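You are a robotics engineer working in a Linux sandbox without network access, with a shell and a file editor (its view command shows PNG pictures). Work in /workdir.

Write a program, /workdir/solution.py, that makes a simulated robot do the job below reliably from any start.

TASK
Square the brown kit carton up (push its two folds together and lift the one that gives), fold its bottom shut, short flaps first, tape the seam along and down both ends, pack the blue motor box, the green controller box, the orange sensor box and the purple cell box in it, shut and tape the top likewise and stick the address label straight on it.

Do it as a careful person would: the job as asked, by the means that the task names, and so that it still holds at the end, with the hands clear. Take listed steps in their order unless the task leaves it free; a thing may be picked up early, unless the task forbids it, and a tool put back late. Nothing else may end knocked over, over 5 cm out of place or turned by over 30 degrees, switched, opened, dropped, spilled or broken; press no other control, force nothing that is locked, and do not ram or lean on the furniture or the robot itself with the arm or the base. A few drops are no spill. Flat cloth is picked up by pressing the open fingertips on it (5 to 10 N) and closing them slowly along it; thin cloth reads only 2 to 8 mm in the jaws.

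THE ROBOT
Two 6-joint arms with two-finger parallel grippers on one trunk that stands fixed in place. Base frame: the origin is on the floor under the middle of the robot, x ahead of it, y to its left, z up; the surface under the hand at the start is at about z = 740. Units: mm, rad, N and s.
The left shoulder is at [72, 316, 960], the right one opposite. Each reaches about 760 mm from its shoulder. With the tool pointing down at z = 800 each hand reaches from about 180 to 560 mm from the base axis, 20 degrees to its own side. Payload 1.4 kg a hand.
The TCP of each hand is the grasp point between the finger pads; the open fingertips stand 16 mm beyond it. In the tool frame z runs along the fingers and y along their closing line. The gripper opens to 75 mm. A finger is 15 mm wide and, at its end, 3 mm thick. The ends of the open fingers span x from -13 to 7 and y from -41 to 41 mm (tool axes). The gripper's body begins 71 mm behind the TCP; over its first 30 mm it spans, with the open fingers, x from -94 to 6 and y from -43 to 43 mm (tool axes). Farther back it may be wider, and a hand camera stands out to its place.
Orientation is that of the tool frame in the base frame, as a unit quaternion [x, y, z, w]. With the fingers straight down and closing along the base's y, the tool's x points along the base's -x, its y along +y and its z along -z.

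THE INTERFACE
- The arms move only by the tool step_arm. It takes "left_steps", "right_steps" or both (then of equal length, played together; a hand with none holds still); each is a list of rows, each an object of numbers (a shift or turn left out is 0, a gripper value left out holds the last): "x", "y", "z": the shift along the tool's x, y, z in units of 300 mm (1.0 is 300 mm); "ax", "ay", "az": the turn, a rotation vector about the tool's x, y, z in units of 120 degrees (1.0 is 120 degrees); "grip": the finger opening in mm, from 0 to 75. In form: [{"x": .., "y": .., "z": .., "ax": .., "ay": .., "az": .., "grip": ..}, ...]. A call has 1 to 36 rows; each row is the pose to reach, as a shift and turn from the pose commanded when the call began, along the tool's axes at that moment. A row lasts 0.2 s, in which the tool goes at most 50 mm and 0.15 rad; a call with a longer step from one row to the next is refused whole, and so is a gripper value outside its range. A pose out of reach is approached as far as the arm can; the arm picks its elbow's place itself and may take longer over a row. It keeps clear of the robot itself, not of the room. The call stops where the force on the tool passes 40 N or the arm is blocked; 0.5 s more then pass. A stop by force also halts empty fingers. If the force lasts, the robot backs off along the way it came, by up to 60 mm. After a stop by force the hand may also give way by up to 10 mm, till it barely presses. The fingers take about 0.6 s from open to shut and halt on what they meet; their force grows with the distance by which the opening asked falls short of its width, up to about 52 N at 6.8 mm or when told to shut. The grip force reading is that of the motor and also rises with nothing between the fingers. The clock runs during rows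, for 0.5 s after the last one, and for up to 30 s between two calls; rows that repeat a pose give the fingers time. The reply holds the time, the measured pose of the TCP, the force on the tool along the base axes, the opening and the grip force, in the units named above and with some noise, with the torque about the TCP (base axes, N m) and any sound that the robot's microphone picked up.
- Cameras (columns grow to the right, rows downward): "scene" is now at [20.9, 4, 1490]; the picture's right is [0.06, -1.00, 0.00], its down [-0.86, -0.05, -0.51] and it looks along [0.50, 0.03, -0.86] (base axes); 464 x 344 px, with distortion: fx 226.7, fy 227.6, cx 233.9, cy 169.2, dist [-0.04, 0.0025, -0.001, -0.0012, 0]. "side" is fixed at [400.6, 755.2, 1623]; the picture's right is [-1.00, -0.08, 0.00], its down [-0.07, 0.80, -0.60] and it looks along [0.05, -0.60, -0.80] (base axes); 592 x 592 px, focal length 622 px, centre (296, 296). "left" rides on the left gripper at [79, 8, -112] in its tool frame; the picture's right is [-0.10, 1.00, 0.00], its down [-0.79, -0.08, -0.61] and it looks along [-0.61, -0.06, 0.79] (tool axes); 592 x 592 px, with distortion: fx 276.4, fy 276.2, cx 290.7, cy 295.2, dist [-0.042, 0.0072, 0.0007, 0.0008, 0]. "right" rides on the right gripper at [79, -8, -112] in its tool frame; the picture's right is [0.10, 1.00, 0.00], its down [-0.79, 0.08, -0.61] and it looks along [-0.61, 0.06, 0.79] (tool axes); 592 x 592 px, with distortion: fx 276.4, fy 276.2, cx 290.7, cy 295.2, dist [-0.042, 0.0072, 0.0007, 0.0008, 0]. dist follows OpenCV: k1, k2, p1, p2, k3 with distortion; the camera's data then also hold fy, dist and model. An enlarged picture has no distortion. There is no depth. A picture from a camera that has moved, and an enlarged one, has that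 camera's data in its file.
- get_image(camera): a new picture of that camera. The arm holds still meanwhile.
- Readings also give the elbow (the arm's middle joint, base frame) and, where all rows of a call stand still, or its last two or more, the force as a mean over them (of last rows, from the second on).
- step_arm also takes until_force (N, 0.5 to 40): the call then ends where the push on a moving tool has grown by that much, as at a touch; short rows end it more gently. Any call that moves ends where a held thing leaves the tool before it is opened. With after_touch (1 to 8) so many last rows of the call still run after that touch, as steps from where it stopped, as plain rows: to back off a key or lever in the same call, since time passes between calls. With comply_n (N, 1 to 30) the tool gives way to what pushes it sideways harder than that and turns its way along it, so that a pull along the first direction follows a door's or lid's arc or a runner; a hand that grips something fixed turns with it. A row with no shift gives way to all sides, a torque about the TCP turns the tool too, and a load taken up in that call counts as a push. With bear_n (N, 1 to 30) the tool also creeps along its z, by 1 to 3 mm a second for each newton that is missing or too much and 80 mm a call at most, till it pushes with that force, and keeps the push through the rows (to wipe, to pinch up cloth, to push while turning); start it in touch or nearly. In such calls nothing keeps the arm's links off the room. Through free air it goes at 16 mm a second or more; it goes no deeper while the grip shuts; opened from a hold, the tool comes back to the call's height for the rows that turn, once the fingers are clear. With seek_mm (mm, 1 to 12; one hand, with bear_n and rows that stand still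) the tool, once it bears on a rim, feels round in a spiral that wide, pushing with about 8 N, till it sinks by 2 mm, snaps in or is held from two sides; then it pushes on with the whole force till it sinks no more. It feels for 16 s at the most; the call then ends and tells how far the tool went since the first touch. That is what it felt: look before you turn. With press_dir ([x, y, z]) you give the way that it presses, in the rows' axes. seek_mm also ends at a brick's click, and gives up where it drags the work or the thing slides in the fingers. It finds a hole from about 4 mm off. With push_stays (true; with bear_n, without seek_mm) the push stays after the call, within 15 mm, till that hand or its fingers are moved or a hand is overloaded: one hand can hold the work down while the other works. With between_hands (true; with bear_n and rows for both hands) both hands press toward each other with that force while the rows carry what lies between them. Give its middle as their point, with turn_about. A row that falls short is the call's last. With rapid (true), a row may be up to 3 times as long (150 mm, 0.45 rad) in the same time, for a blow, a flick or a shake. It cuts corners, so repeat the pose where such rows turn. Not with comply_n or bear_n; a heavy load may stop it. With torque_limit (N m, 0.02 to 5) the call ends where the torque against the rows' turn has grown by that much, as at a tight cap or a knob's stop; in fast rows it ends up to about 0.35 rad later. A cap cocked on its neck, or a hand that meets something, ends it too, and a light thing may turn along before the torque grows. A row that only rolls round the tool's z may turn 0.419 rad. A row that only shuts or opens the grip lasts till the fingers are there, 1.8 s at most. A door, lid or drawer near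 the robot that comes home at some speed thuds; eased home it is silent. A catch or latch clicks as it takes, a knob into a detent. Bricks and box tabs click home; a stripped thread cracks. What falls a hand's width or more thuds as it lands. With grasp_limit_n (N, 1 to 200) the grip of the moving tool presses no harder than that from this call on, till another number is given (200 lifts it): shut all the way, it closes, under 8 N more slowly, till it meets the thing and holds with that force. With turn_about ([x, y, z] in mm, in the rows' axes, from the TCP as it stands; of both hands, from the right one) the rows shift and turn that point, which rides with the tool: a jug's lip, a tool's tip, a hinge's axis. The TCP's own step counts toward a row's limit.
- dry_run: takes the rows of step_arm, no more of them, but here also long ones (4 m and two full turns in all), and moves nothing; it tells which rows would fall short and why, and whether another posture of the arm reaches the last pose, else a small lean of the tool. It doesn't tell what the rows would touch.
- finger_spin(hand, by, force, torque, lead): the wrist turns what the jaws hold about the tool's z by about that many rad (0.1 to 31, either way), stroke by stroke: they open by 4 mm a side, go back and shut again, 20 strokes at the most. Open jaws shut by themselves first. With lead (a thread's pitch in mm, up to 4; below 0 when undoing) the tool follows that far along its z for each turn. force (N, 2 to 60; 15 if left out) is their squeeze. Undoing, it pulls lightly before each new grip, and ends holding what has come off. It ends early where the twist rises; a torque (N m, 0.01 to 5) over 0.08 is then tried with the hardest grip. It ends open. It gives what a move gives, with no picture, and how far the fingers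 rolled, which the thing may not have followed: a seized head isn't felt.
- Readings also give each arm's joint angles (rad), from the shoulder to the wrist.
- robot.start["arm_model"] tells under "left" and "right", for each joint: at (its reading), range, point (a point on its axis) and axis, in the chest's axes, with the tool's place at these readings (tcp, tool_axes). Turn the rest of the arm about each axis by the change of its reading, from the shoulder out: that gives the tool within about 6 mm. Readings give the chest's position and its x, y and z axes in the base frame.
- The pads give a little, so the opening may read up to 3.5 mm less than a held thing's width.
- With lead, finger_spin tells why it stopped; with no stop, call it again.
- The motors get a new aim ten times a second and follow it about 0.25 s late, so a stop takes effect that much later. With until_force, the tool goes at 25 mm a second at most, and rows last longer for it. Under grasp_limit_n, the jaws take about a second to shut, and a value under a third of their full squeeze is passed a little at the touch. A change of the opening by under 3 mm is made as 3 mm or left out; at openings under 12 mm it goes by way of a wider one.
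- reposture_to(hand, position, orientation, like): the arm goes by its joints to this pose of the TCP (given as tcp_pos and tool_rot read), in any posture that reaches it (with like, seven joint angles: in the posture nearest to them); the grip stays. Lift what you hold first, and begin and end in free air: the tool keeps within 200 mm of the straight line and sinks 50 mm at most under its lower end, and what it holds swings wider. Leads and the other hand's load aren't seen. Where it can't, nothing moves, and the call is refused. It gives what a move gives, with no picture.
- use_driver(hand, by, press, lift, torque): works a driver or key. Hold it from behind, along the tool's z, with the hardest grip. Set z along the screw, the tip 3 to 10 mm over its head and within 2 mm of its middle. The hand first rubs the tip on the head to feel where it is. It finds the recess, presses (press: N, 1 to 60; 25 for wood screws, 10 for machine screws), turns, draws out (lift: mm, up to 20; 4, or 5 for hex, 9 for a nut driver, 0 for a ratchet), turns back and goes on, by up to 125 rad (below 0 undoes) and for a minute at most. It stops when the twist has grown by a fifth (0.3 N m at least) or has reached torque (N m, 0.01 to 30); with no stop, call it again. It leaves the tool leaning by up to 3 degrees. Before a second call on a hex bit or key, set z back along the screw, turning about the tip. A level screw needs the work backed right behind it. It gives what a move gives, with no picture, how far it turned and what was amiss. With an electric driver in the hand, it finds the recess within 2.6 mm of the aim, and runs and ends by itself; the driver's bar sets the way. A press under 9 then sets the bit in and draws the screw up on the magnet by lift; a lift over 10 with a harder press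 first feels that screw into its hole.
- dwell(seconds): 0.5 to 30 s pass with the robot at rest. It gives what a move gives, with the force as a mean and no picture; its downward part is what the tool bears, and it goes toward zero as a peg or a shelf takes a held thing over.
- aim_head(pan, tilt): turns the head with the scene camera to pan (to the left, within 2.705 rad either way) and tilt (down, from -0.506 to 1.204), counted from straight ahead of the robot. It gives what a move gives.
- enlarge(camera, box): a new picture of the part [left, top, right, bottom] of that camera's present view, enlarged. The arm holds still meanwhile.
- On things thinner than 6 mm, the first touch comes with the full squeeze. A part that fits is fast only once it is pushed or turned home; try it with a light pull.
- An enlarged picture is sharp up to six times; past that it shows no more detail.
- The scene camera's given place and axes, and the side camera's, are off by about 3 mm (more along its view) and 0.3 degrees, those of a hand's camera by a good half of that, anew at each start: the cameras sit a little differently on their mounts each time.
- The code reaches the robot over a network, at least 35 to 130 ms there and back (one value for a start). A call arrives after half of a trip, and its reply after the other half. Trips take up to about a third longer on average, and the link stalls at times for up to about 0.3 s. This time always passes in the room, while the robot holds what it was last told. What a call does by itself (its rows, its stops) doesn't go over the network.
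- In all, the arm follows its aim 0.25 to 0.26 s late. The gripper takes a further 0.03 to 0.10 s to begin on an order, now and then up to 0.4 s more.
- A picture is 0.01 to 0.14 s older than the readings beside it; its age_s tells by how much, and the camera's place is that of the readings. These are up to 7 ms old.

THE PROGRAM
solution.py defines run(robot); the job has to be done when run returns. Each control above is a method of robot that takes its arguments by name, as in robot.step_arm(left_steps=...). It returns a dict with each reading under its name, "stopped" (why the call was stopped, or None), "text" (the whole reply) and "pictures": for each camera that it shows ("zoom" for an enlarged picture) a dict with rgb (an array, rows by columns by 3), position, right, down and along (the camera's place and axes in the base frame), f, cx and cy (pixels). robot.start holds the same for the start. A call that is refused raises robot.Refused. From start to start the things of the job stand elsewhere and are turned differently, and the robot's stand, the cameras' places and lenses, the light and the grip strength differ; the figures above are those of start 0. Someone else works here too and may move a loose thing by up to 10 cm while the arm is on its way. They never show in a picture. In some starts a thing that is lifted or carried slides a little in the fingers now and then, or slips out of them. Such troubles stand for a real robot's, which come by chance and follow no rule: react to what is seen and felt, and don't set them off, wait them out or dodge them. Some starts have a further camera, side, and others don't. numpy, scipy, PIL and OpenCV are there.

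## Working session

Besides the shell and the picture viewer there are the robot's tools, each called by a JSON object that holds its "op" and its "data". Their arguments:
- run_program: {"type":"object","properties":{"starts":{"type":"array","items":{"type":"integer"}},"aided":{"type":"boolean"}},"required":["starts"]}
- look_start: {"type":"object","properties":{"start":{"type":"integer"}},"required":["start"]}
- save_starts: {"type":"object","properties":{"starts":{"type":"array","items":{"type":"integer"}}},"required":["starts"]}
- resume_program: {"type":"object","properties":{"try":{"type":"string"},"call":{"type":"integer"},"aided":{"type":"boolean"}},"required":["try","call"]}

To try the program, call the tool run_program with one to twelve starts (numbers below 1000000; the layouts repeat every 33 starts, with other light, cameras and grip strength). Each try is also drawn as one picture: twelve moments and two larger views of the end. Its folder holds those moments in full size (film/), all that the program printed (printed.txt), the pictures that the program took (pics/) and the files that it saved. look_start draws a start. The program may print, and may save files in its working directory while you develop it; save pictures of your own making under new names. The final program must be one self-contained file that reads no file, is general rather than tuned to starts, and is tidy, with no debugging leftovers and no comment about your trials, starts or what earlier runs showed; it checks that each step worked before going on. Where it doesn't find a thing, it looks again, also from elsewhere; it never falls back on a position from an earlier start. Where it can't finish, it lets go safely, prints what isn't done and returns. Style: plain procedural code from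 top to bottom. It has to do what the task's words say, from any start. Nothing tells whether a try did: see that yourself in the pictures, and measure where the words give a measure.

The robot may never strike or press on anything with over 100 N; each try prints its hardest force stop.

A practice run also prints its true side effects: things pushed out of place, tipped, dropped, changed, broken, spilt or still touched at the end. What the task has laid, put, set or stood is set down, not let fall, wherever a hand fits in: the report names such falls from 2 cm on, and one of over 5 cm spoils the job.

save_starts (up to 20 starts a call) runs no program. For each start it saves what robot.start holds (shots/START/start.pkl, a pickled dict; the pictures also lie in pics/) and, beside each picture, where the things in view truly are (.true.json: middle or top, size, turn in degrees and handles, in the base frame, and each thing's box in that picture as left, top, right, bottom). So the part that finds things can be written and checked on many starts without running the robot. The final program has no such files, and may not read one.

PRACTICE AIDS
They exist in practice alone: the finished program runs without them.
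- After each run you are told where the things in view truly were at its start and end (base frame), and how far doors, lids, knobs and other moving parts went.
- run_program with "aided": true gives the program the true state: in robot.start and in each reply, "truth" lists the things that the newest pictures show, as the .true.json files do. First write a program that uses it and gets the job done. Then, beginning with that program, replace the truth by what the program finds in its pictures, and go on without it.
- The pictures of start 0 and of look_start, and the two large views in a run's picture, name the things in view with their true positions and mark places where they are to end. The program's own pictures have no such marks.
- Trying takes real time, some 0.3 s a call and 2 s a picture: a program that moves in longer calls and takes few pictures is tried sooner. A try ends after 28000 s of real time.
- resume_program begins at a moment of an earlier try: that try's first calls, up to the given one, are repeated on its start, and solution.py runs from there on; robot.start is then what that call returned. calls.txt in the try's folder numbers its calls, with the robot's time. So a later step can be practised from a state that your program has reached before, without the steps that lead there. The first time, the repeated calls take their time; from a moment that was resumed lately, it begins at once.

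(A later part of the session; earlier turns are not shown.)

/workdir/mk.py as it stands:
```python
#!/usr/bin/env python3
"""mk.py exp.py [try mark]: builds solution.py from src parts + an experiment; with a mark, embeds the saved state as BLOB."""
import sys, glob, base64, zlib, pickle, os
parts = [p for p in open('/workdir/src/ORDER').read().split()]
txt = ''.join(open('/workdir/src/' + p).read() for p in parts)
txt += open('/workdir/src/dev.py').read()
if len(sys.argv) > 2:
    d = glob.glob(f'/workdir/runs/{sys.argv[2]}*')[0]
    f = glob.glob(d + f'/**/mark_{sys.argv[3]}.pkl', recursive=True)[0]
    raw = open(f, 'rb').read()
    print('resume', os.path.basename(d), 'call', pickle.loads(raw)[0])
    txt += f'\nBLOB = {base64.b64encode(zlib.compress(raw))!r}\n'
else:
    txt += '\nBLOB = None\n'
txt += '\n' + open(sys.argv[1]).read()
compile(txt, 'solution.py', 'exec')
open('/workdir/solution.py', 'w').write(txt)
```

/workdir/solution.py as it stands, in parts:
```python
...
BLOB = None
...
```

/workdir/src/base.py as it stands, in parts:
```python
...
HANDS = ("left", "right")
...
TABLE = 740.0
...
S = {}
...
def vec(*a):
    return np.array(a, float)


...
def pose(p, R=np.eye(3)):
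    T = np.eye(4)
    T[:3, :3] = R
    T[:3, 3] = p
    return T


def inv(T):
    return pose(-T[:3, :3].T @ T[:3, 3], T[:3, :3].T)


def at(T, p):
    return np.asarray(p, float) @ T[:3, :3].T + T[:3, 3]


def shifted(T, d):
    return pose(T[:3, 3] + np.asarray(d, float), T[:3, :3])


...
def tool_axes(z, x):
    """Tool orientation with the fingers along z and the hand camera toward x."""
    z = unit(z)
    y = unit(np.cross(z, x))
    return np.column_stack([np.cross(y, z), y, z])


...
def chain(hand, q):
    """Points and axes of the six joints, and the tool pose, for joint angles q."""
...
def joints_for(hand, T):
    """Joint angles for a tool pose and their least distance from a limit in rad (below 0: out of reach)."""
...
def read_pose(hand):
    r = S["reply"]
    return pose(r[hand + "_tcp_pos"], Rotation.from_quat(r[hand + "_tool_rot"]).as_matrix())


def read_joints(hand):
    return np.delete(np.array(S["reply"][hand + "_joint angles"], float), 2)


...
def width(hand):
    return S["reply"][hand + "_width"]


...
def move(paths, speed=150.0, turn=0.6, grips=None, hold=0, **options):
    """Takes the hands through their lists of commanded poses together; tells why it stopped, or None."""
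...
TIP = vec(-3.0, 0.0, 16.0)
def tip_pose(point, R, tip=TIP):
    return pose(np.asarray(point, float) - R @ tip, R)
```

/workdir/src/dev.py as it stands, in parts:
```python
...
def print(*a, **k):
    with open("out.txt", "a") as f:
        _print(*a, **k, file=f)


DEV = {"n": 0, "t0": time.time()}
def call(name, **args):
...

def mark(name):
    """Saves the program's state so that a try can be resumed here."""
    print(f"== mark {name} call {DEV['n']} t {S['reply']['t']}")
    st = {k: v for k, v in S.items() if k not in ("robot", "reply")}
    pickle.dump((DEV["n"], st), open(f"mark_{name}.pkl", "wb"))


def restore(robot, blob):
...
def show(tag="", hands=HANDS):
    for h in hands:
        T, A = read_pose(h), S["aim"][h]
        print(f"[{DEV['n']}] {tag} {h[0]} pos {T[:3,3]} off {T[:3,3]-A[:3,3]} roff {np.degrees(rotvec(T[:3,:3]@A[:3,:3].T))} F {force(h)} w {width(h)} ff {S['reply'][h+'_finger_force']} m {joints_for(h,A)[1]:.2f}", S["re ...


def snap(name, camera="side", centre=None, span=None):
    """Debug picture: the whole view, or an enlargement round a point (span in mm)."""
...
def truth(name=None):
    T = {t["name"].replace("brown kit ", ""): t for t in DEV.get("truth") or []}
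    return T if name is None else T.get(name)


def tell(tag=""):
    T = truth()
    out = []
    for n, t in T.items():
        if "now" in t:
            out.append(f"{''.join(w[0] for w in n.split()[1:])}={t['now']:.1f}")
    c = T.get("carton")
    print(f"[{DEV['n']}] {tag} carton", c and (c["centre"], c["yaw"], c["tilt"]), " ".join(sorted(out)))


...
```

{"op": "run_program", "data": {"starts": [12,45], "aided": true}}

```text
start 12: the program ran to its end; ended at 39 s after 35 calls; force stops 0; side effects: none; picture: runs/009_start12/film.png
truly, at the start (base frame, mm): brown kit carton middle [479.0, 34.0, 742.0], turned -90.0 degrees; blue motor box middle [431.0, 501.0, 762.0], turned -42.0 degrees; brown kit carton inside top [435.0, 34.0, 818.0], turned -90.0 degrees; green controller box middle [499.0, 429.0, 759.0], turned -49.0 degrees; orange sensor box middle [354.0, 425.0, 760.0], turned -51.0 degrees; purple cell box middle [424.0, 353.0, 759.0], turned -40.0 degrees; address label middle [529.0, -450.0, 815.0], turned -90.0 degrees; red tape gun middle [476.0, -295.0, 769.0], turned 0.0 degrees; order board middle [425.0, 425.0, 744.0], turned -45.0 degrees; label feeder middle [555.0, -450.0, 777.0], turned -90.0 degrees; brown kit carton right bottom flap middle [394.0, -151.0, 744.0], turned to -0.0 degrees (shut 90.0, open 0.0); brown kit carton back bottom flap middle [390.0, -116.0, 751.0], turned to 0.0 degrees (shut 90.0, open 0.0); brown kit carton right wall middle [479.0, -151.0, 744.0], turned to 2.0 degrees (shut 90.0, open 0.0); brown kit carton back wall middle [479.0, -116.0, 751.0], turned to 178.0 degrees (shut 90.0, open 0.0); brown kit carton back top flap middle [568.0, -116.0, 751.0], turned to 0.0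 degrees (shut 90.0, open 0.0)
truly, at the end (base frame, mm): brown kit carton middle [496.0, -92.0, 742.0], turned -87.0 degrees; blue motor box middle [431.0, 501.0, 762.0], turned -42.0 degrees; brown kit carton inside top [451.0, -94.0, 818.0], turned -87.0 degrees; green controller box middle [499.0, 429.0, 759.0], turned -49.0 degrees; orange sensor box middle [354.0, 425.0, 760.0], turned -51.0 degrees; purple cell box middle [424.0, 353.0, 759.0], turned -40.0 degrees; address label middle [539.0, -531.0, 815.0], turned -84.0 degrees; brown kit carton back wall middle [504.0, -242.0, 751.0], turned to 178.0 degrees (shut 90.0, open 0.0); brown kit carton right wall middle [506.0, -277.0, 744.0], turned to 2.0 degrees (shut 90.0, open 0.0); brown kit carton back bottom flap middle [415.0, -246.0, 751.0], turned to 0.0 degrees (shut 90.0, open 0.0); brown kit carton back top flap middle [593.0, -237.0, 751.0], turned to 0.0 degrees (shut 90.0, open 0.0); brown kit carton right top flap middle [591.0, -272.0, 744.0], turned to 0.0 degrees (shut 90.0, open 0.0); brown kit carton left wall middle [494.0, -57.0, 748.0], turned to 2.0 degrees (shut 90.0, open 0.0); red tape gun middle [498.0, -435.0, 769.0], turned 12.0 degrees; brown kit carton left bottom flap middle [409.0, -61.0, 748.0], turned to 0.0 degrees (shut 90.0, open 0.0); brown kit carton left top flap middle [579.0, -52.0, 748.0], turned to 0.0 degrees (shut 90.0, open 0.0)
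truly, parts that move: brown kit carton right bottom flap turns from 90 (shut) to 0 (open) degrees: -0 at the start, -0 to -0 on the way, 0 at the end; brown kit carton back bottom flap turns from 90 (shut) to 0 (open) degrees: 0 at the start, 0 to 0 on the way, 0 at the end; brown kit carton right wall turns from 90 (shut) to 0 (open) degrees: 2 at the start, 2 to 2 on the way, 2 at the end; brown kit carton back wall turns from 90 (shut) to 0 (open) degrees: 178 at the start, 178 to 178 on the way, 178 at the end; brown kit carton back top flap turns from 90 (shut) to 0 (open) degrees: 0 at the start, 0 to 0 on the way, 0 at the end; brown kit carton left wall turns from 90 (shut) to 0 (open) degrees: 2 at the start, 2 to 2 on the way, 2 at the end; brown kit carton left bottom flap turns from 90 (shut) to 0 (open) degrees: 0 at the start, 0 to 0 on the way, 0 at the end; brown kit carton left top flap turns from 90 (shut) to 0 (open) degrees: 0 at the start, 0 to 0 on the way, 0 at the end

start 45: the program ran to its end; ended at 40 s after 35 calls; force stops 0; side effects: none; picture: runs/009_start45/film.png
truly, at the start (base frame, mm): brown kit carton middle [479.0, 34.0, 742.0], turned -90.0 degrees; blue motor box middle [431.0, 501.0, 762.0], turned -42.0 degrees; brown kit carton inside top [435.0, 34.0, 818.0], turned -90.0 degrees; green controller box middle [499.0, 429.0, 759.0], turned -49.0 degrees; orange sensor box middle [354.0, 425.0, 760.0], turned -51.0 degrees; purple cell box middle [424.0, 353.0, 759.0], turned -40.0 degrees; address label middle [529.0, -450.0, 815.0], turned -90.0 degrees; red tape gun middle [476.0, -295.0, 769.0], turned 0.0 degrees; label feeder middle [555.0, -450.0, 777.0], turned -90.0 degrees;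 brown kit carton right bottom flap middle [394.0, -151.0, 744.0], turned to -0.0 degrees (shut 90.0, open 0.0); order board middle [425.0, 425.0, 744.0], turned -45.0 degrees; brown kit carton back bottom flap middle [390.0, -116.0, 751.0], turned to 0.0 degrees (shut 90.0, open 0.0); brown kit carton right wall middle [479.0, -151.0, 744.0], turned to 2.0 degrees (shut 90.0, open 0.0); brown kit carton back wall middle [479.0, -116.0, 751.0], turned to 178.0 degrees (shut 90.0, open 0.0); brown kit carton back top flap middle [568.0, -116.0, 751.0], turned to 0.0 degrees (shut 90.0, open 0.0)
truly, at the end (base frame, mm): brown kit carton middle [466.0, 69.0, 742.0], turned -79.0 degrees; blue motor box middle [431.0, 501.0, 762.0], turned -42.0 degrees; brown kit carton inside top [423.0, 60.0, 818.0], turned -79.0 degrees; green controller box middle [499.0, 429.0, 759.0], turned -49.0 degrees; orange sensor box middle [354.0, 425.0, 760.0], turned -51.0 degrees; purple cell box middle [424.0, 353.0, 759.0], turned -40.0 degrees; address label middle [529.0, -450.0, 815.0], turned -90.0 degrees; red tape gun middle [498.0, -291.0, 769.0], turned -12.0 degrees; brown kit carton left wall middle [460.0, 104.0, 748.0], turned to 2.0 degrees (shut 90.0, open 0.0); brown kit carton left top flap middle [543.0, 120.0, 748.0], turned to 0.0 degrees (shut 90.0, open 0.0); brown kit carton front top flap middle [553.0, 86.0, 742.0], turned to 0.2 degrees (shut 90.0, open 0.0); brown kit carton left bottom flap middle [376.0, 87.0, 748.0], turned to 0.0 degrees (shut 90.0, open 0.0); brown kit carton right wall middle [502.0, -113.0, 744.0], turned to 2.0 degrees (shut 90.0, open 0.0); brown kit carton front bottom flap middle [379.0, 52.0, 742.0], turned to 0.0 degrees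 (shut 90.0, open 0.0); brown kit carton right bottom flap middle [419.0, -129.0, 744.0], turned to 0.0 degrees (shut 90.0, open 0.0); brown kit carton right top flap middle [586.0, -96.0, 744.0], turned to 0.2 degrees (shut 90.0, open 0.0)
truly, parts that move: brown kit carton right bottom flap turns from 90 (shut) to 0 (open) degrees: -0 at the start, -0 to -0 on the way, 0 at the end; brown kit carton back bottom flap turns from 90 (shut) to 0 (open) degrees: 0 at the start, 0 to 0 on the way, 0 at the end; brown kit carton right wall turns from 90 (shut) to 0 (open) degrees: 2 at the start, 2 to 2 on the way, 2 at the end; brown kit carton back wall turns from 90 (shut) to 0 (open) degrees: 178 at the start, 178 to 178 on the way, 178 at the end; brown kit carton back top flap turns from 90 (shut) to 0 (open) degrees: 0 at the start, 0 to 0 on the way, 0 at the end; brown kit carton left wall turns from 90 (shut) to 0 (open) degrees: 2 at the start, 2 to 2 on the way, 2 at the end; brown kit carton left bottom flap turns from 90 (shut) to 0 (open) degrees: 0 at the start, 0 to 0 on the way, 0 at the end; brown kit carton left top flap turns from 90 (shut) to 0 (open) degrees: 0 at the start, 0 to 0 on the way, 0 at the end
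```

```bash
cd /workdir; for s in 12 45; do grep -v "push20\|push45" runs/009_start$s/out.txt | sed 's/ w 0.0.*//; s/[a-z]*f=-*0.[0-9] //g'; done
```

```text
== mark in call 2 t 5.4
variant 45 45 -3 -3
[5] set l pos [482.4 253.6 749.9] off [-0.   0.9  1.9] roff [ 0.  -0.1 -0.2] F [0.1 0.  0.6]
[5] set r pos [ 498.9 -159.5  769.6] off [ 1.9  5.5 21.6] roff [ 1.6  0.4 -0.3] F [-6.4  0.3  8.5]
[6]  carton ([492.0, 114.0, 742.0], -88.0, 0) bw=178.0 lw=2.0 rw=2.0
[7]  carton ([494.0, 91.0, 742.0], -88.0, 0) bw=178.0 lw=2.0 rw=2.0
[8] push70 l pos [489.7 191.6 749.2] off [4.7 7.7 0.6] roff [ 1.  -0.5  0.8] F [ 3.1  2.  -2.1]
[8] push70 r pos [503.  -99.7 760.1] off [ 8.2 -3.6 11.5] roff [ 0.5 -1.2 -0.4] F [-0.7 -1.4  1.9]
[8]  carton ([496.0, 73.0, 743.0], -89.0, 0) bw=178.0 lw=2.0 rw=2.0
[9] push95 l pos [490.7 168.  747.8] off [ 4.7  8.7 -1. ] roff [ 1.4 -0.6  0.9] F [-0.8  0.6  0.2]
[9] push95 r pos [501.4 -77.2 759.3] off [ 7.4 -5.6 10.5] roff [ 0.2 -0.8 -0.7] F [-1.7 -2.1  1. ]
[9]  carton ([497.0, 50.0, 742.0], -89.0, 0) bw=178.0 lw=2.0 rw=2.0
variant 45 45 -3 2
[13] set l pos [470.9 159.9 750.8] off [ 1.4 -1.1  2.8] roff [-0.1 -0.3 -0. ] F [0.3 0.8 1.3]
[13] set r pos [ 506.1 -237.2  784.7] off [ 0.2 18.1 31.7] roff [ 4.4  0.1 -0.3] F [-2.8  3.3  7.9]
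[14]  carton ([486.0, 26.0, 742.0], -84.0, 0) bw=178.0 lw=2.0 rw=2.0
[15]  carton ([486.0, 11.0, 742.0], -83.0, 0) bw=178.0 lw=2.0 rw=2.0
[16] push70 l pos [486.7 114.8 750.7] off [11.  22.4  2.1] roff [ 2.1 -0.7  2.6] F [1.1 7.7 0.2]
[16] push70 r pos [ 519.9 -198.2  779.6] off [ 19.8 -11.5  26. ] roff [-0.4 -3.8 -1.6] F [-0.6 -1.5  6.4]
[16]  carton ([485.0, 0.0, 743.0], -82.0, 0) bw=178.0 lw=2.0 rw=2.0
[17] push95 l pos [490.5  86.1 751.1] off [12.6 18.2  2.3] roff [ 1.7 -0.8  2.3] F [-4.  5.  2.]
[17] push95 r pos [ 506.5 -165.3  761.2] off [ 8.5 -3.1  7.4] roff [ 0.3 -1.6 -0.5] F [ 1.8 -0.5  3. ]
[17]  carton ([491.0, -24.0, 745.0], -86.0, 2) bw=178.0 lw=2.0 rw=2.0
variant 55 55 -3 -3
[21] set l pos [477.2 112.3 748.6] off [-0.2  0.9  2.6] roff [0.1 0.  0.1] F [-2.5  0.4  1.7]
[21] set r pos [ 497.7 -233.4  786. ] off [-1.7 76.2 40. ] roff [10.3  3.7  2.9] F [ 0.8 19.3  6. ]
[22]  carton ([489.0, -23.0, 742.0], -87.0, 0) bw=178.0 lw=2.0 rw=2.0
[23]  carton ([491.0, -43.0, 742.0], -87.0, 0) bw=178.0 lw=2.0 rw=2.0
[24] push70 l pos [481.5  45.  750.5] off [0.3 2.6 4.1] roff [ 0.6 -0.1  0.4] F [-2.2  1.4  2.8]
[24] push70 r pos [ 491.  -178.4  787. ] off [-5.  62.2 40.6] roff [9.1 3.8 2.1] F [ 3.  -1.9 -1.7]
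[24]  carton ([493.0, -69.0, 742.0], -87.0, 0) bw=178.0 lw=2.0 rw=2.0
[25] push95 l pos [485.1  21.5 751.1] off [2.5 3.7 4.5] roff [ 0.1 -0.1  0.5] F [-3.4  0.8  1.6]
[25] push95 r pos [ 490.7 -154.6  790.3] off [-4.2 61.4 43.7] roff [9.  3.8 1.8] F [ 5.1 -1.8 -2.4]
[25]  carton ([496.0, -92.0, 742.0], -87.0, 0) bw=178.0 lw=2.0 rw=2.0
variant 55 55 -3 3
[29] set l pos [480.2  96.  787.4] off [-4.2 53.6 41.4] roff [-0.   0.1 -0.1] F [-2.3  0.7  0.4]
[29] set r pos [ 500.4 -256.9  816.4] off [ -6.  121.7  64.4] roff [9.2 3.8 1.5] F [ 3.7 -0.7 -0.8]
[30]  carton ([496.0, -92.0, 742.0], -87.0, 0) bw=178.0 lw=2.0 rw=2.0
[31]  carton ([496.0, -92.0, 742.0], -87.0, 0) bw=178.0 lw=2.0 rw=2.0
[32] push70 l pos [483.5  27.6 787.9] off [-4.7 54.2 41.5] roff [ 0.3 -0.1  0.2] F [-0.1  0.8  0.2]
[32] push70 r pos [ 494.  -192.3  825. ] off [ -9.  117.3  72.6] roff [8.8 3.6 1.5] F [ 4.3 -1.9 -1.6]
[32]  carton ([496.0, -92.0, 742.0], -87.0, 0) bw=178.0 lw=2.0 rw=2.0
[33] push95 l pos [485.1   3.8 787.4] off [-4.5 55.  40.8] roff [0.3 0.2 0.3] F [-2.3  2.1  0.2]
[33] push95 r pos [ 492.1 -168.1  828.8] off [ -9.8 116.9  76.2] roff [8.7 3.8 1.7] F [ 3.7 -2.8 -0.3]
[33]  carton ([496.0, -92.0, 742.0], -87.0, 0) bw=178.0 lw=2.0 rw=2.0
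== mark in call 2 t 5.5
variant 35 35 -3 -3
[5] set l pos [489.1 253.7 753.4] off [2.6 1.  3.8] roff [-0.3 -0.6 -0.2] F [-0.2 -0.4  1.3]
[5] set r pos [ 494.6 -160.7  753.2] off [0.9 0.2 3.6] roff [-0.2 -0.5 -0.1] F [-1.2 -0.4  0.8]
[6]  carton ([494.0, 118.0, 742.0], -88.0, 0) bw=178.0 lw=2.0 rw=2.0
[7]  carton ([494.0, 119.0, 742.0], -88.0, 0) bw=178.0 lw=2.0 rw=2.0
[8] push70 l pos [499.2 232.1 750.6] off [11.4 48.1  0.2] roff [ 5.5 -0.9  3.9] F [ 2.5 13.3  4.7]
[8] push70 r pos [ 495.8 -146.3  751.2] off [  3.2 -54.1   0.8] roff [-6.3  2.4 -4.3] F [ -5.5 -15.4   9.5]
[8]  carton ([501.0, 119.0, 742.0], -90.0, 0) bw=178.0 lw=2.0 rw=2.0
[9] push95 l pos [517.  228.3 751.8] off [28.7 68.8  1. ] roff [ 8.5 -4.6  5.9] F [-0.1 19.7  8.5]
[9] push95 r pos [ 495.6 -144.3  751.7] off [  3.3 -76.6   0.9] roff [-9.1  3.6 -6.3] F [ -5.9 -24.5  13.8]
[9]  carton ([515.0, 118.0, 742.0], -93.0, 0) bw=178.0 lw=2.0 rw=2.0
variant 50 30 -3 -3
[13] set l pos [503.9 252.9 748.1] off [-0.7 -0.1  1.1] roff [ 0.5  0.3 -0.1] F [-1.6 -1.3  0.8]
[13] set r pos [ 499.5 -162.2  755.6] off [2.8 0.3 5.3] roff [ 0.3 -0.3 -0.2] F [-1.1 -0.4  1.3]
[14]  carton ([507.0, 120.0, 742.0], -91.0, 0) bw=178.0 lw=2.0 rw=2.0
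[15]  carton ([509.0, 121.0, 744.0], -91.0, 1) bw=178.0 lw=2.0 rw=2.0
[16] push70 l pos [509.  234.4 744.7] off [ 5.4 50.4 -2.8] roff [ 5.2 -0.2  4. ] F [-8.2 15.2  5.6]
[16] push70 r pos [ 498.9 -144.4  751.8] off [  0.9 -50.5   0.6] roff [-6.5  1.9 -3.6] F [ -7.1 -13.8   8. ]
[16]  carton ([510.0, 120.0, 744.0], -92.0, 1) bw=178.0 lw=2.0 rw=2.0
[17] push95 l pos [512.2 231.1 744.8] off [ 9.  71.7 -2.9] roff [7.5 0.8 6.5] F [-7.4 25.4  8.8]
[17] push95 r pos [ 499.1 -143.2  752.3] off [  0.6 -73.8   0.7] roff [-9.6  3.  -5.4] F [ -5.5 -21.1  11.1]
[17]  carton ([512.0, 120.0, 745.0], -92.0, 1) bw=178.0 lw=2.0 rw=2.0
variant 30 50 -3 -3
[21] set l pos [508.2 251.  755.5] off [2.3 0.2 5.2] roff [-0.4 -0.6 -0.4] F [-0.6 -0.2  0.2]
[21] set r pos [ 500.8 -157.3  777.8] off [ 1.6  7.5 30.8] roff [ 2.8  0.6 -0.5] F [-5.   0.2  9.9]
[22]  carton ([509.0, 119.0, 742.0], -91.0, 0) bw=178.0 lw=2.0 rw=2.0
[23]  carton ([509.0, 94.0, 742.0], -91.0, 0) bw=178.0 lw=2.0 rw=2.0
[24] push70 l pos [506.3 189.4 752.9] off [1.5 7.3 1.7] roff [ 0.7 -0.5  0.4] F [-0.8  2.9  3.6]
[24] push70 r pos [517.2 -93.9 779.5] off [16.5  1.9 32. ] roff [ 2.7 -3.6  0. ] F [-2.4  0.8  6.6]
[24]  carton ([509.0, 74.0, 742.0], -91.0, 0) bw=178.0 lw=2.0 rw=2.0
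[25] push95 l pos [508.5 172.3 753.6] off [ 4.  14.6  2. ] roff [ 2.1 -0.5  1.2] F [3.9 4.2 1.1]
[25] push95 r pos [506.7 -74.6 757.2] off [ 5.5 -3.4  9.5] roff [ 1.1 -1.1 -0.1] F [-1.8 -1.7  3.1]
[25]  carton ([512.0, 58.0, 742.0], -91.0, 0) bw=178.0 lw=2.0 rw=2.0
variant 62 62 -3 0
[29] set l pos [464.4 163.7 774.4] off [ 6.9 18.2 30. ] roff [ 6.   0.1 -1. ] F [ 4.7  1.1 -1.9]
[29] set r pos [ 514.1 -244.4  784.7] off [-9.7 28.6 37.3] roff [-1.7  1.3 -3. ] F [2.  1.4 0.6]
[30]  carton ([483.0, 12.0, 742.0], -81.0, 0) bw=178.0 lw=2.0 rw=2.0
[31]  carton ([482.0, 19.0, 742.0], -81.0, 0) bw=178.0 lw=2.0 rw=2.0
[32] push70 l pos [474.9  96.8 770.8] off [ 6.3 19.7 26.1] roff [ 5.6 -0.2 -1. ] F [ 1.1  0.7 -1.7]
[32] push70 r pos [ 520.6 -188.9  804.8] off [ 7.4 15.6 57.1] roff [-1.3 -1.1 -4.4] F [ 2.3 -3.4  8. ]
[32]  carton ([474.0, 45.0, 742.0], -80.0, 0) bw=178.0 lw=2.0 rw=2.0
[33] push95 l pos [478.3  72.  770.2] off [ 5.7 19.3 25.4] roff [ 5.6 -0.4 -0.8] F [0.5 1.7 1.5]
[33] push95 r pos [ 518.5 -163.9  809. ] off [ 9.1 16.2 61.2] roff [-0.7 -0.8 -4.5] F [ 2.8 -3.1  8.7]
[33]  carton ([466.0, 69.0, 742.0], -79.0, 0) bw=178.0 lw=2.0 rw=2.0
```

```bash
cd /workdir; python3 - <<'E'
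s=open('src/dev.py').read()
s=s.replace('''            out.append(f"{''.join(w[0] for w in n.split()[1:])}={t['now']:.1f}")''','''            if abs(t["now"]) > 0.95: out.append(f"{''.join(w[0] for w in n.split()[1:])}={t['now']:.1f}")''')
s=s.replace(''' w {width(h)} ff {S['reply'][h+'_finger_force']} m {joints_for(h,A)[1]:.2f}", S["reply"]["stopped"] or "")''',''' w {width(h)} m {joints_for(h,A)[1]:.2f}", (S["reply"]["stopped"] or "")[:70])''')
open('src/dev.py','w').write(s)
E
cat > exp/common.py <<'E'
def lean(u, w, inward, forward):
    z = math.tan(math.radians(inward))*u + math.tan(math.radians(forward))*w - Z
    return tool_axes(z, -w)
def frame():
    t=truth('carton'); a=math.radians(t['yaw']); u=vec(math.cos(a),math.sin(a),0)
    return vec(*t['centre'][:2],TABLE),u,np.cross(Z,u)
def ang():
    t=truth('carton right wall') or truth('carton left wall')
    return t['now'] if t else 180-truth('carton back wall')['now']
E
sed -i "s#^txt += open('/workdir/src/dev.py').read()#txt += open('/workdir/src/dev.py').read() + '\\\\n' + open('/workdir/exp/common.py').read()#" mk.py
cat > exp/e4.py <<'E'
def run(robot):
    restore(robot,BLOB)
    for tl,tr,hl,hr in [(38,35,-2,5),(38,35,-2,-2),(38,35,-2,8)]:
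        snap('x','side',vec(490,30,740),500); o,u,w=frame()
        L=tip_pose(o-122*u+hl*Z, lean(u,w,tl,0)); R=tip_pose(o+268*u+hr*Z, lean(u,w,-tr,0))
        move({'left':[shifted(L,30*Z),L],'right':[shifted(R,30*Z),R]},speed=100)
        print('variant',tl,tr,hl,hr); show('set')
        for d,up in ((25,0),(75,0),(75,12),(75,24),(90,36)):
            k=(d-12)*0.14
            st=move({'left':tip_pose(o-(122-d)*u+(hl-k*0.5)*Z, lean(u,w,tl+k,0)),'right':tip_pose(o+(268-d)*u+(hr-k*0.5+up)*Z, lean(u,w,-tr-k,0))},speed=70); show(f'push{d} {up}',['right']); tell()
            if st or ang()>8: break
        snap('end','side',o+75*u,500)
        if ang()>8: mark('open'); return
        move({'left':[L,shifted(L,40*Z)],'right':[R,shifted(R,40*Z)]},speed=150)
E
./mk.py exp/e4.py 009_start45 in
```

```text
resume 009_start45 call 2
```

{"op": "resume_program", "data": {"try": "009_start45", "call": 2, "aided": true}}

```text
start 45: the program ran to its end; ended at 34 s after 28 calls; force stops 0; side effects: none; picture: runs/010_start45/film.png
truly, at the start (base frame, mm): brown kit carton middle [479.0, 34.0, 742.0], turned -90.0 degrees; blue motor box middle [431.0, 501.0, 762.0], turned -42.0 degrees; brown kit carton inside top [435.0, 34.0, 818.0], turned -90.0 degrees; green controller box middle [499.0, 429.0, 759.0], turned -49.0 degrees; orange sensor box middle [354.0, 425.0, 760.0], turned -51.0 degrees; purple cell box middle [424.0, 353.0, 759.0], turned -40.0 degrees; address label middle [529.0, -450.0, 815.0], turned -90.0 degrees; red tape gun middle [476.0, -295.0, 769.0], turned 0.0 degrees; label feeder middle [555.0, -450.0, 777.0], turned -90.0 degrees; brown kit carton right bottom flap middle [394.0, -151.0, 744.0], turned to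 -0.0 degrees (shut 90.0, open 0.0); order board middle [425.0, 425.0, 744.0], turned -45.0 degrees; brown kit carton back bottom flap middle [390.0, -116.0, 751.0], turned to 0.0 degrees (shut 90.0, open 0.0); brown kit carton right wall middle [479.0, -151.0, 744.0], turned to 2.0 degrees (shut 90.0, open 0.0); brown kit carton back wall middle [479.0, -116.0, 751.0], turned to 178.0 degrees (shut 90.0, open 0.0); brown kit carton back top flap middle [568.0, -116.0, 751.0], turned to 0.0 degrees (shut 90.0, open 0.0)
truly, at the end (base frame, mm): brown kit carton middle [502.0, 119.0, 742.0], turned -90.0 degrees; blue motor box middle [431.0, 501.0, 762.0], turned -42.0 degrees; brown kit carton inside top [457.0, 119.0, 818.0], turned -90.0 degrees; green controller box middle [499.0, 429.0, 759.0], turned -49.0 degrees; orange sensor box middle [354.0, 425.0, 760.0], turned -51.0 degrees; purple cell box middle [424.0, 353.0, 759.0], turned -40.0 degrees; address label middle [529.0, -450.0, 815.0], turned -90.0 degrees; brown kit carton right wall middle [501.0, -66.0, 744.0], turned to 2.0 degrees (shut 90.0, open 0.0); brown kit carton left wall middle [502.0, 154.0, 748.0], turned to 2.0 degrees (shut 90.0, open 0.0); brown kit carton right bottom flap middle [416.0, -65.0, 744.0], turned to -0.0 degrees (shut 90.0, open 0.0); brown kit carton back wall middle [501.0, -31.0, 751.0], turned to 178.0 degrees (shut 90.0, open 0.0); brown kit carton left bottom flap middle [417.0, 155.0, 748.0], turned to 0.0 degrees (shut 90.0, open 0.0); red tape gun middle [476.0, -295.0, 769.0], turned -1.0 degrees; brown kit carton left top flap middle [587.0, 154.0, 748.0], turned to 0.0 degrees (shut 90.0, open 0.0); brown kit carton back bottom flap middle [412.0, -30.0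, 751.0], turned to 0.0 degrees (shut 90.0, open 0.0); brown kit carton back top flap middle [590.0, -31.0, 751.0], turned to 0.0 degrees (shut 90.0, open 0.0)
truly, parts that move: brown kit carton right bottom flap turns from 90 (shut) to 0 (open) degrees: -0 at the start, -0 to -0 on the way, -0 at the end; brown kit carton back bottom flap turns from 90 (shut) to 0 (open) degrees: 0 at the start, 0 to 0 on the way, 0 at the end; brown kit carton right wall turns from 90 (shut) to 0 (open) degrees: 2 at the start, 2 to 2 on the way, 2 at the end; brown kit carton back wall turns from 90 (shut) to 0 (open) degrees: 178 at the start, 178 to 178 on the way, 178 at the end; brown kit carton back top flap turns from 90 (shut) to 0 (open) degrees: 0 at the start, 0 to 0 on the way, 0 at the end; brown kit carton left wall turns from 90 (shut) to 0 (open) degrees: 2 at the start, 2 to 2 on the way, 2 at the end; brown kit carton left bottom flap turns from 90 (shut) to 0 (open) degrees: 0 at the start, 0 to 0 on the way, 0 at the end; brown kit carton left top flap turns from 90 (shut) to 0 (open) degrees: 0 at the start, 0 to 0 on the way, 0 at the end
```

```bash
cd /workdir; cat runs/010*/out.txt
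```

```text
variant 38 35 -2 5
[5] set l pos [488.8 254.1 753.4] off [0.1 0.3 2.8] roff [-0.4  0.  -0.2] F [-2.6  0.5  1. ] w 0.0 m 0.37 
[5] set r pos [ 495.4 -155.3  760.6] off [-0.4 -0.1  2.5] roff [-0.2 -0.3  0.1] F [-2.4 -0.1  1.3] w 0.0 m 0.38 
[6] push25 0 r pos [ 496.4 -145.4  759.3] off [  1.  -14.8   2.4] roff [-1.3  0.1 -0.7] F [-5.2 -3.3  3.5] w 0.0 m 0.38 
[6]  carton ([494.0, 123.0, 742.0], -89.0, 0) bw=178.0 lw=2.0 rw=2.0
[7] push75 0 r pos [ 496.3 -142.   759.7] off [  1.7 -59.9   7.6] roff [-8.1  2.4 -3.7] F [  2.1 -20.5  11.4] w 0.0 m 0.39 
[7]  carton ([495.0, 123.0, 742.0], -89.0, 0) bw=178.0 lw=2.0 rw=2.0
[8] push75 12 r pos [ 496.4 -142.2  760. ] off [  1.8 -60.1  -4.1] roff [-8.2  2.5 -3.8] F [ -0.6 -18.2   6.9] w 0.0 m 0.39 
[8]  carton ([495.0, 123.0, 742.0], -89.0, 0) bw=178.0 lw=2.0 rw=2.0
[9] push75 24 r pos [ 496.9 -142.3  760.1] off [  2.3 -60.2 -16. ] roff [-8.3  2.4 -3.8] F [  2.2 -15.8   2.9] w 0.0 m 0.39 
[9]  carton ([495.0, 123.0, 742.0], -89.0, 0) bw=178.0 lw=2.0 rw=2.0
[10] push90 36 r pos [ 502.7 -141.7  760.3] off [  8.4 -74.2 -26.4] roff [-10.9   0.9  -4.6] F [ -1.4 -18.4   2.8] w 0.0 m 0.39 
[10]  carton ([499.0, 122.0, 742.0], -88.0, 0) bw=178.0 lw=2.0 rw=2.0
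variant 38 35 -2 -2
[14] set l pos [489.8 253.7 754. ] off [0.4 0.  3.4] roff [-0.1 -0.2 -0.1] F [-4.1 -0.8  0.7] w 0.0 m 0.39 
[14] set r pos [ 503.9 -154.2  754.5] off [0.2 0.9 3.4] roff [-0.3  0.   0.2] F [1.3 0.7 1. ] w 0.0 m 0.31 
[15] push25 0 r pos [ 505.6 -143.8  753.1] off [  2.8 -13.3   3.2] roff [-1.2 -0.1 -0.6] F [-0.8 -3.2  2.2] w 0.0 m 0.31 
[15]  carton ([497.0, 123.0, 742.0], -88.0, 0) bw=178.0 lw=2.0 rw=2.0
[16] push75 0 r pos [ 505.4 -140.4  753.3] off [  4.3 -58.3   8.2] roff [-7.7  1.9 -3.5] F [  2.  -19.2   8.7] w 0.0 m 0.32 
[16]  carton ([497.0, 123.0, 742.0], -88.0, 0) bw=178.0 lw=2.0 rw=2.0
[17] push75 12 r pos [ 505.2 -140.8  753.5] off [  4.1 -58.7  -3.6] roff [-8.   1.8 -3.8] F [  2.5 -16.9   5.2] w 0.0 m 0.32 
[17]  carton ([497.0, 123.0, 742.0], -88.0, 0) bw=178.0 lw=2.0 rw=2.0
[18] push75 24 r pos [ 505.4 -141.1  753.8] off [  4.3 -59.  -15.3] roff [-8.   1.7 -3.8] F [  0.1 -16.    3.2] w 0.0 m 0.32 
[18]  carton ([497.0, 123.0, 742.0], -88.0, 0) bw=178.0 lw=2.0 rw=2.0
[19] push90 36 r pos [ 505.9 -140.6  754.4] off [  5.3 -73.1 -25.3] roff [-10.4   1.6  -4.6] F [  5.6 -17.6   0.3] w 0.0 m 0.32 
[19]  carton ([499.0, 123.0, 742.0], -89.0, 0) bw=178.0 lw=2.0 rw=2.0
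variant 38 35 -2 8
[23] set l pos [495.  254.3 754.1] off [0.3 0.5 3.5] roff [-0.2  0.   0.1] F [ 1.4 -1.1  0.7] w 0.0 m 0.33 
[23] set r pos [ 504.  -154.1  764.2] off [2.2 1.1 3.1] roff [-0.4 -0.5  0.3] F [0.  0.1 1.1] w 0.0 m 0.34 
[24] push25 0 r pos [ 503.5 -144.4  760.5] off [  2.1 -13.8   0.6] roff [-1.4 -0.3 -0.7] F [ 2.9 -3.4  0.8] w 0.0 m 0.34 
[24]  carton ([500.0, 124.0, 742.0], -89.0, 0) bw=178.0 lw=2.0 rw=2.0
[25] push75 0 r pos [ 503.5 -140.8  759.1] off [  2.9 -58.7   4. ] roff [-8.2  1.5 -3.3] F [ -2.  -17.9   8.8] w 0.0 m 0.35 
[25]  carton ([502.0, 124.0, 742.0], -90.0, 0) bw=178.0 lw=2.0 rw=2.0
[26] push75 12 r pos [ 503.8 -141.4  759.8] off [  3.2 -59.3  -7.3] roff [-8.2  1.5 -3.3] F [ -2.1 -16.2   5.2] w 0.0 m 0.35 
[26]  carton ([502.0, 124.0, 742.0], -90.0, 0) bw=178.0 lw=2.0 rw=2.0
[27] push75 24 r pos [ 504.  -141.4  760.1] off [  3.4 -59.3 -19. ] roff [-8.3  1.5 -3.4] F [  0.7 -15.7   2. ] w 0.0 m 0.35 
[27]  carton ([502.0, 124.0, 742.0], -90.0, 0) bw=178.0 lw=2.0 rw=2.0
[28] push90 36 r pos [ 514.1 -141.1  761. ] off [ 13.8 -73.6 -28.7] roff [-11.5  -0.7  -4.8] F [  6.5 -19.   -0.6] w 0.0 m 0.35 
[28]  carton ([508.0, 123.0, 742.0], -89.0, 0) bw=178.0 lw=2.0 rw=2.0
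```

```bash
cd /workdir; cat > /tmp/fit.py <<'E'
import re,glob
exec(open('/workdir/src/base.py').read())
np.set_printoptions(precision=3,suppress=True,linewidth=150)
rows=[]
for d in glob.glob('/workdir/runs/010*')+glob.glob('/workdir/runs/009_start45'):
    log={int(l.split()[0][1:]):l for l in open(d+'/log.txt')}
    for l in open(d+'/out.txt'):
        m=re.match(r'\[(\d+)\] .* ([lr]) pos \[(.*?)\] off \[(.*?)\] roff \[(.*?)\]',l)
        if not m or int(m[1])>20 and '009' in d: continue
        h={'l':'left','r':'right'}[m[2]]; L=log[int(m[1])]
        g=lambda k: np.array(eval(re.search(h+'_'+k+r': (\[.*?\])',L)[1]))
        p=g('tcp_pos'); R=Rotation.from_quat(g('tool_rot')).as_matrix(); q=np.delete(g('joint angles'),2)
        off=np.array(m[4].split(),float); ro=np.radians(np.array(m[5].split(),float))
        A=pose(p-off,Rotation.from_rotvec(-ro).as_matrix()@R)
        qa=joints_for(h,A)[0]; P,Ax,T=chain(h,q)
        tau=np.array([Ax[i]@(np.cross((p-P[i])/1000,g('wrist_force'))+g('torque')) for i in range(6)])
        rows.append(np.r_[q-qa,tau])
rows=np.array(rows)
for i in range(6):
    x,y=rows[:,i],rows[:,6+i]; k=(x@y)/(x@x); print(i,round(k,1),np.std(y-k*x).round(3),np.std(y).round(3))
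print(rows[:12])
E
python3 /tmp/fit.py
```

```text
0 80.3 0.663 3.657
1 75.7 0.821 1.298
2 43.8 0.8 0.895
3 7.2 0.556 0.66
4 12.5 0.179 0.826
5 10.0 0.068 0.289
[[-0.001 -0.002 -0.005  0.012 -0.005 -0.006 -0.085  0.166  0.693  0.62  -0.011  0.026]
 [ 0.001 -0.011  0.007 -0.001  0.004 -0.001  0.264  0.003  0.604  0.627 -0.149  0.111]
 [-0.025 -0.011  0.002  0.026  0.021 -0.019 -0.606 -0.416  1.083  1.238  0.034 -0.069]
 [-0.09  -0.046 -0.002  0.15   0.128 -0.056 -9.096 -4.748 -2.028  0.48   1.455 -0.518]
 [-0.092 -0.02  -0.001  0.123  0.13  -0.053 -7.718 -2.369 -0.415  0.812  1.56  -0.546]
 [-0.09   0.004 -0.002  0.097  0.131 -0.054 -7.12  -1.214 -0.568  0.113  1.789 -0.534]
 [-0.109  0.008  0.008  0.082  0.177 -0.076 -7.774 -0.476  0.632  0.837  2.032 -0.706]
 [-0.    -0.007  0.     0.005 -0.002 -0.003  0.494  0.576  1.234  0.892 -0.074  0.073]
 [ 0.002 -0.006 -0.005  0.011  0.005 -0.     0.101 -0.654 -0.562 -0.19  -0.132  0.101]
 [-0.023 -0.008 -0.007  0.026  0.019 -0.017 -1.221 -0.793 -0.135  0.244  0.12  -0.158]
 [-0.088 -0.046 -0.003  0.136  0.125 -0.055 -8.691 -3.715 -1.583  0.36   1.613 -0.572]
 [-0.088 -0.024  0.003  0.106  0.128 -0.049 -7.792 -2.339 -1.136  0.093  1.626 -0.54 ]]
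```

```bash
cd /workdir; cat >> src/base.py <<'E'


STIFF = vec(80, 80, 80, 10, 11, 10) * 1000


def pressing(hand, T, push, point=TIP, twist=(0, 0, 0)):
    """The pose to command so that the soft arm rests at T while it exerts push (N) at a point of the tool."""
    q = joints_for(hand, T)[0]
    points, axes, reached = chain(hand, q)
    torque = (axes * (np.cross(at(T, point) - points, np.asarray(push, float)) + twist)).sum(1)
    return chain(hand, q + torque / STIFF)[2] @ inv(reached) @ T
E
python3 - <<'E'
s=open('/workdir/src/dev.py').read()
s=s.replace('''def mark(name):''','''_move = move


def move(*a, **k):
    out = _move(*a, **k)
    with open("rec.jsonl", "a") as f:
        r = S["reply"]
        f.write(json.dumps({"n": DEV["n"], "t": r["t"], "stop": out, "truth": r.get("truth"), **{h: {"aim": S["aim"][h].tolist(), "T": read_pose(h).tolist(), "q": read_joints(h).tolist(), "F": r[h + "_wrist_force"], "M": r[h + "_torque"], "w": width(h)} for h in HANDS}}) + "\\n")
    return out


def mark(name):''')
open('/workdir/src/dev.py','w').write(s)
E
cat > exp/e4.py <<'E'
def run(robot):
    restore(robot,BLOB)
    for tl,tr,hl,hr in [(38,35,0,5),(38,35,0,0),(25,20,0,0)]:
        snap('x','side',vec(490,30,740),500); o,u,w=frame()
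        L=tip_pose(o-122*u+hl*Z, lean(u,w,tl,0)); R=tip_pose(o+268*u+hr*Z, lean(u,w,-tr,0))
        move({'left':[shifted(L,30*Z),L],'right':[shifted(R,30*Z),R]},speed=100)
        print('variant',tl,tr,hl,hr); show('set')
        for f,up in ((4,0),(20,0),(20,8),(20,16),(30,24)):
            st=move({'left':pressing('left',shifted(L,10*u),f*u-2*Z),'right':pressing('right',shifted(R,-8*u+up*Z),-f*u+(up>0)*Z)},speed=70); show(f'push{f} {up}'); tell()
            if st or ang()>8: break
        snap('end','side',o+75*u,500)
        if ang()>8: mark('open'); return
        move({'left':[L,shifted(L,40*Z)],'right':[R,shifted(R,40*Z)]},speed=150)
E
./mk.py exp/e4.py 009_start45 in
```

```text
resume 009_start45 call 2
```

{"op": "resume_program", "data": {"try": "009_start45", "call": 2, "aided": true}}

```text
start 45: the program ran to its end; ended at 38 s after 28 calls; force stops 0; side effects: none; picture: runs/011_start45/film.png
truly, at the start (base frame, mm): brown kit carton middle [479.0, 34.0, 742.0], turned -90.0 degrees; blue motor box middle [431.0, 501.0, 762.0], turned -42.0 degrees; brown kit carton inside top [435.0, 34.0, 818.0], turned -90.0 degrees; green controller box middle [499.0, 429.0, 759.0], turned -49.0 degrees; orange sensor box middle [354.0, 425.0, 760.0], turned -51.0 degrees; purple cell box middle [424.0, 353.0, 759.0], turned -40.0 degrees; address label middle [529.0, -450.0, 815.0], turned -90.0 degrees; red tape gun middle [476.0, -295.0, 769.0], turned 0.0 degrees; label feeder middle [555.0, -450.0, 777.0], turned -90.0 degrees; brown kit carton right bottom flap middle [394.0, -151.0, 744.0], turned to -0.0 degrees (shut 90.0, open 0.0); order board middle [425.0, 425.0, 744.0], turned -45.0 degrees; brown kit carton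 back bottom flap middle [390.0, -116.0, 751.0], turned to 0.0 degrees (shut 90.0, open 0.0); brown kit carton right wall middle [479.0, -151.0, 744.0], turned to 2.0 degrees (shut 90.0, open 0.0); brown kit carton back wall middle [479.0, -116.0, 751.0], turned to 178.0 degrees (shut 90.0, open 0.0); brown kit carton back top flap middle [568.0, -116.0, 751.0], turned to 0.0 degrees (shut 90.0, open 0.0)
truly, at the end (base frame, mm): brown kit carton middle [485.0, 171.0, 742.0], turned -93.0 degrees; blue motor box middle [431.0, 502.0, 762.0], turned -42.0 degrees; brown kit carton inside top [441.0, 173.0, 818.0], turned -93.0 degrees; green controller box middle [499.0, 429.0, 759.0], turned -49.0 degrees; orange sensor box middle [354.0, 426.0, 760.0], turned -51.0 degrees; purple cell box middle [423.0, 354.0, 759.0], turned -40.0 degrees; address label middle [529.0, -450.0, 815.0], turned -90.0 degrees; brown kit carton right wall middle [477.0, -14.0, 744.0], turned to 2.0 degrees (shut 90.0, open 0.0); brown kit carton left wall middle [487.0, 206.0, 748.0], turned to 2.0 degrees (shut 90.0, open 0.0); brown kit carton back wall middle [478.0, 21.0, 751.0], turned to 178.0 degrees (shut 90.0, open 0.0); brown kit carton right bottom flap middle [392.0, -10.0, 744.0], turned to 0.0 degrees (shut 90.0, open 0.0); brown kit carton left bottom flap middle [402.0, 210.0, 748.0], turned to 0.1 degrees (shut 90.0, open 0.0); brown kit carton left top flap middle [572.0, 202.0, 748.0], turned to 0.0 degrees (shut 90.0, open 0.0); order board middle [425.0, 426.0, 744.0], turned -45.0 degrees; brown kit carton back bottom flap middle [389.0, 25.0, 751.0], turned to 0.2 degrees (shut 90.0, open 0.0); brown kit carton back top flap middle [567.0, 17.0, 751.0], turned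 to 0.2 degrees (shut 90.0, open 0.0)
truly, parts that move: brown kit carton right bottom flap turns from 90 (shut) to 0 (open) degrees: -0 at the start, -0.1 to -0 on the way, 0 at the end; brown kit carton back bottom flap turns from 90 (shut) to 0 (open) degrees: 0 at the start, 0 to 0.2 on the way, 0.2 at the end; brown kit carton right wall turns from 90 (shut) to 0 (open) degrees: 2 at the start, 2 to 2 on the way, 2 at the end; brown kit carton back wall turns from 90 (shut) to 0 (open) degrees: 178 at the start, 178 to 178 on the way, 178 at the end; brown kit carton back top flap turns from 90 (shut) to 0 (open) degrees: 0 at the start, 0 to 0.2 on the way, 0.2 at the end; brown kit carton left wall turns from 90 (shut) to 0 (open) degrees: 2 at the start, 2 to 2 on the way, 2 at the end; brown kit carton left bottom flap turns from 90 (shut) to 0 (open) degrees: 0 at the start, 0 to 0.1 on the way, 0.1 at the end; brown kit carton left top flap turns from 90 (shut) to 0 (open) degrees: 0 at the start, 0 to 0 on the way, 0 at the end
```

```bash
cd /workdir; cat runs/011*/out.txt | sed 's/ off.*F / F /; s/ w 0.0.*//'
```

```text
variant 38 35 0 5
[5] set l pos [488.7 254.1 755.4] F [-1.8  0.7  0.8]
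[5] set r pos [ 495.3 -155.3  760.6] F [-2.7 -0.1  1.2]
[6] push4 0 l pos [487.8 241.6 750.1] F [1.1 2.8 1.6]
[6] push4 0 r pos [ 496.1 -145.2  761.7] F [-7.8 -2.2  1.9]
[6]  carton ([494.0, 123.0, 742.0], -89.0, 0) bw=178.0 lw=2.0 rw=2.0
[7] push20 0 l pos [474.4 169.9 777.3] F [ 2.3  1.1 -1.7]
[7] push20 0 r pos [478.  -70.1 792.3] F [ 2.5 -0.1  0.2]
[7]  carton ([494.0, 129.0, 742.0], -89.0, 0) bw=178.0 lw=2.0 rw=2.0
[8] push20 8 l pos [474.1 169.5 777.1] F [-0.6  0.4  0.3]
[8] push20 8 r pos [479.5 -66.7 802.2] F [ 2.3 -0.5 -1.7]
[8]  carton ([494.0, 129.0, 742.0], -89.0, 0) bw=178.0 lw=2.0 rw=2.0
[9] push20 16 l pos [474.1 169.4 777.1] F [-0.6 -0.3  0.6]
[9] push20 16 r pos [478.6 -66.9 808.2] F [-0.4 -0.8 -1.5]
[9]  carton ([494.0, 129.0, 742.0], -89.0, 0) bw=178.0 lw=2.0 rw=2.0
[10] push30 24 l pos [463.3 132.7 795.6] F [2.6 0.7 0.3]
[10] push30 24 r pos [463.6 -32.3 838.7] F [ 5.   0.6 -1.9]
[10]  carton ([494.0, 129.0, 742.0], -89.0, 0) bw=178.0 lw=2.0 rw=2.0
variant 38 35 0 0
[14] set l pos [489.7 259.4 757.5] F [-0.2  0.6  1.2]
[14] set r pos [ 496.9 -149.   757.4] F [2.1 0.  0.9]
[15] push4 0 l pos [487.5 248.4 753.1] F [3.2 5.  2.4]
[15] push4 0 r pos [ 495.6 -135.9  757.9] F [-0.3 -3.9  1.1]
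[15]  carton ([494.0, 132.0, 742.0], -90.0, 0) bw=178.0 lw=2.0 rw=2.0
[16] push20 0 l pos [487.5 241.6 754.6] F [-4.2 17.   2. ]
[16] push20 0 r pos [ 493.8 -131.4  759.9] F [  5.7 -19.3  -0.6]
[16]  carton ([494.0, 132.0, 742.0], -90.0, 0) bw=178.0 lw=2.0 rw=2.0
[17] push20 8 l pos [487.5 241.8 754.5] F [-2.1 17.1  0.7]
[17] push20 8 r pos [ 492.6 -132.   761.7] F [  6.7 -16.9  -3.8]
[17]  carton ([493.0, 132.0, 742.0], -90.0, 0) bw=178.0 lw=2.0 rw=2.0
[18] push20 16 l pos [487.5 241.8 754.5] F [-1.1 18.1  1.7]
[18] push20 16 r pos [ 492.4 -131.3  770.5] F [ -1.2 -19.6  -1.9]
[18]  carton ([493.0, 132.0, 745.0], -90.0, 2) bw=178.0 lw=2.0 rw=2.0
[19] push30 24 l pos [488.6 237.7 755.2] F [-4.8 24.9  1.7]
[19] push30 24 r pos [ 492.2 -128.8  781.3] F [ -1.  -27.7  -0.4]
[19]  carton ([494.0, 132.0, 748.0], -90.0, 3) bw=178.0 lw=2.0 rw=2.0
variant 25 20 0 0
[23] set l pos [492.6 299.2 758.1] F [-0.8 -0.2  0.6]
[23] set r pos [ 479.  -100.   759.8] F [0.5 0.9 0.7]
[24] push4 0 l pos [487.4 287.9 751.9] F [-3.8  3.7  1.7]
[24] push4 0 r pos [478.  -94.8 757.7] F [-2.  -5.3 -0.4]
[24]  carton ([489.0, 171.0, 742.0], -92.0, 0) bw=178.0 lw=2.0 rw=2.0
[25] push20 0 l pos [488.3 280.9 753.4] F [ 5.3 19.1 -0.1]
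[25] push20 0 r pos [478.  -90.5 759.9] F [ -3.2 -20.   -0.5]
[25]  carton ([489.0, 171.0, 742.0], -92.0, 0) bw=178.0 lw=2.0 rw=2.0
[26] push20 8 l pos [488.1 281.  753. ] F [ 2.7 19.  -0.4]
[26] push20 8 r pos [478.3 -90.6 761.8] F [ -0.9 -20.5  -1.9]
[26]  carton ([489.0, 171.0, 743.0], -92.0, 0) bw=178.0 lw=2.0 rw=2.0
[27] push20 16 l pos [488.  281.1 753. ] F [ 2.8 19.5  0.5]
[27] push20 16 r pos [479.1 -90.4 772.7] F [ -1.2 -19.3  -1.9]
[27]  carton ([489.0, 171.0, 746.0], -92.0, 2) bw=178.0 lw=2.0 rw=2.0
[28] push30 24 l pos [489.2 277.4 753.7] F [ 5.  27.7  0.9]
[28] push30 24 r pos [481.3 -86.5 782.4] F [ -0.5 -29.3  -0.3]
[28]  carton ([490.0, 172.0, 748.0], -91.0, 3) bw=178.0 lw=2.0 rw=2.0
```

```bash
cd /workdir; cat >> exp/common.py <<'E'
def tipsnap(name,h,half=50,cy=262):
    from PIL import Image
    r=call('enlarge',camera=h,box=[290-half,cy-half,290+half,cy+half])
    Image.fromarray(np.asarray(r['pictures']['zoom']['rgb'],np.uint8)).save(f"s{DEV['n']:04d}_{name}{h[0]}.png")
E
cat > exp/e4.py <<'E'
def run(robot):
    restore(robot,BLOB)
    for tl,tr,hl,hr in [(45,38,-1,-1)]:
        snap('x','side',vec(490,30,740),500); o,u,w=frame()
        L=tip_pose(o-122*u+hl*Z, lean(u,w,tl,0)); R=tip_pose(o+266*u+hr*Z, lean(u,w,-tr,0))
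        move({'left':[shifted(L,30*Z),L],'right':[shifted(R,30*Z),R]},speed=100)
        print('variant',tl,tr,hl,hr); show('set')
        for f,up in ((4,0),(15,0),(25,14),(35,20)):
            st=move({'left':pressing('left',shifted(L,10*u),f*u-2*Z),'right':pressing('right',shifted(R,-8*u+up*Z),-f*u+(up>0)*Z)},speed=70); show(f'push{f} {up}'); tell()
            if f>4: tipsnap(f'p{f}','left');tipsnap(f'p{f}','right')
            if st or ang()>8: break
        mark('end')
E
./mk.py exp/e4.py 009_start45 in
```

```text
resume 009_start45 call 2
```

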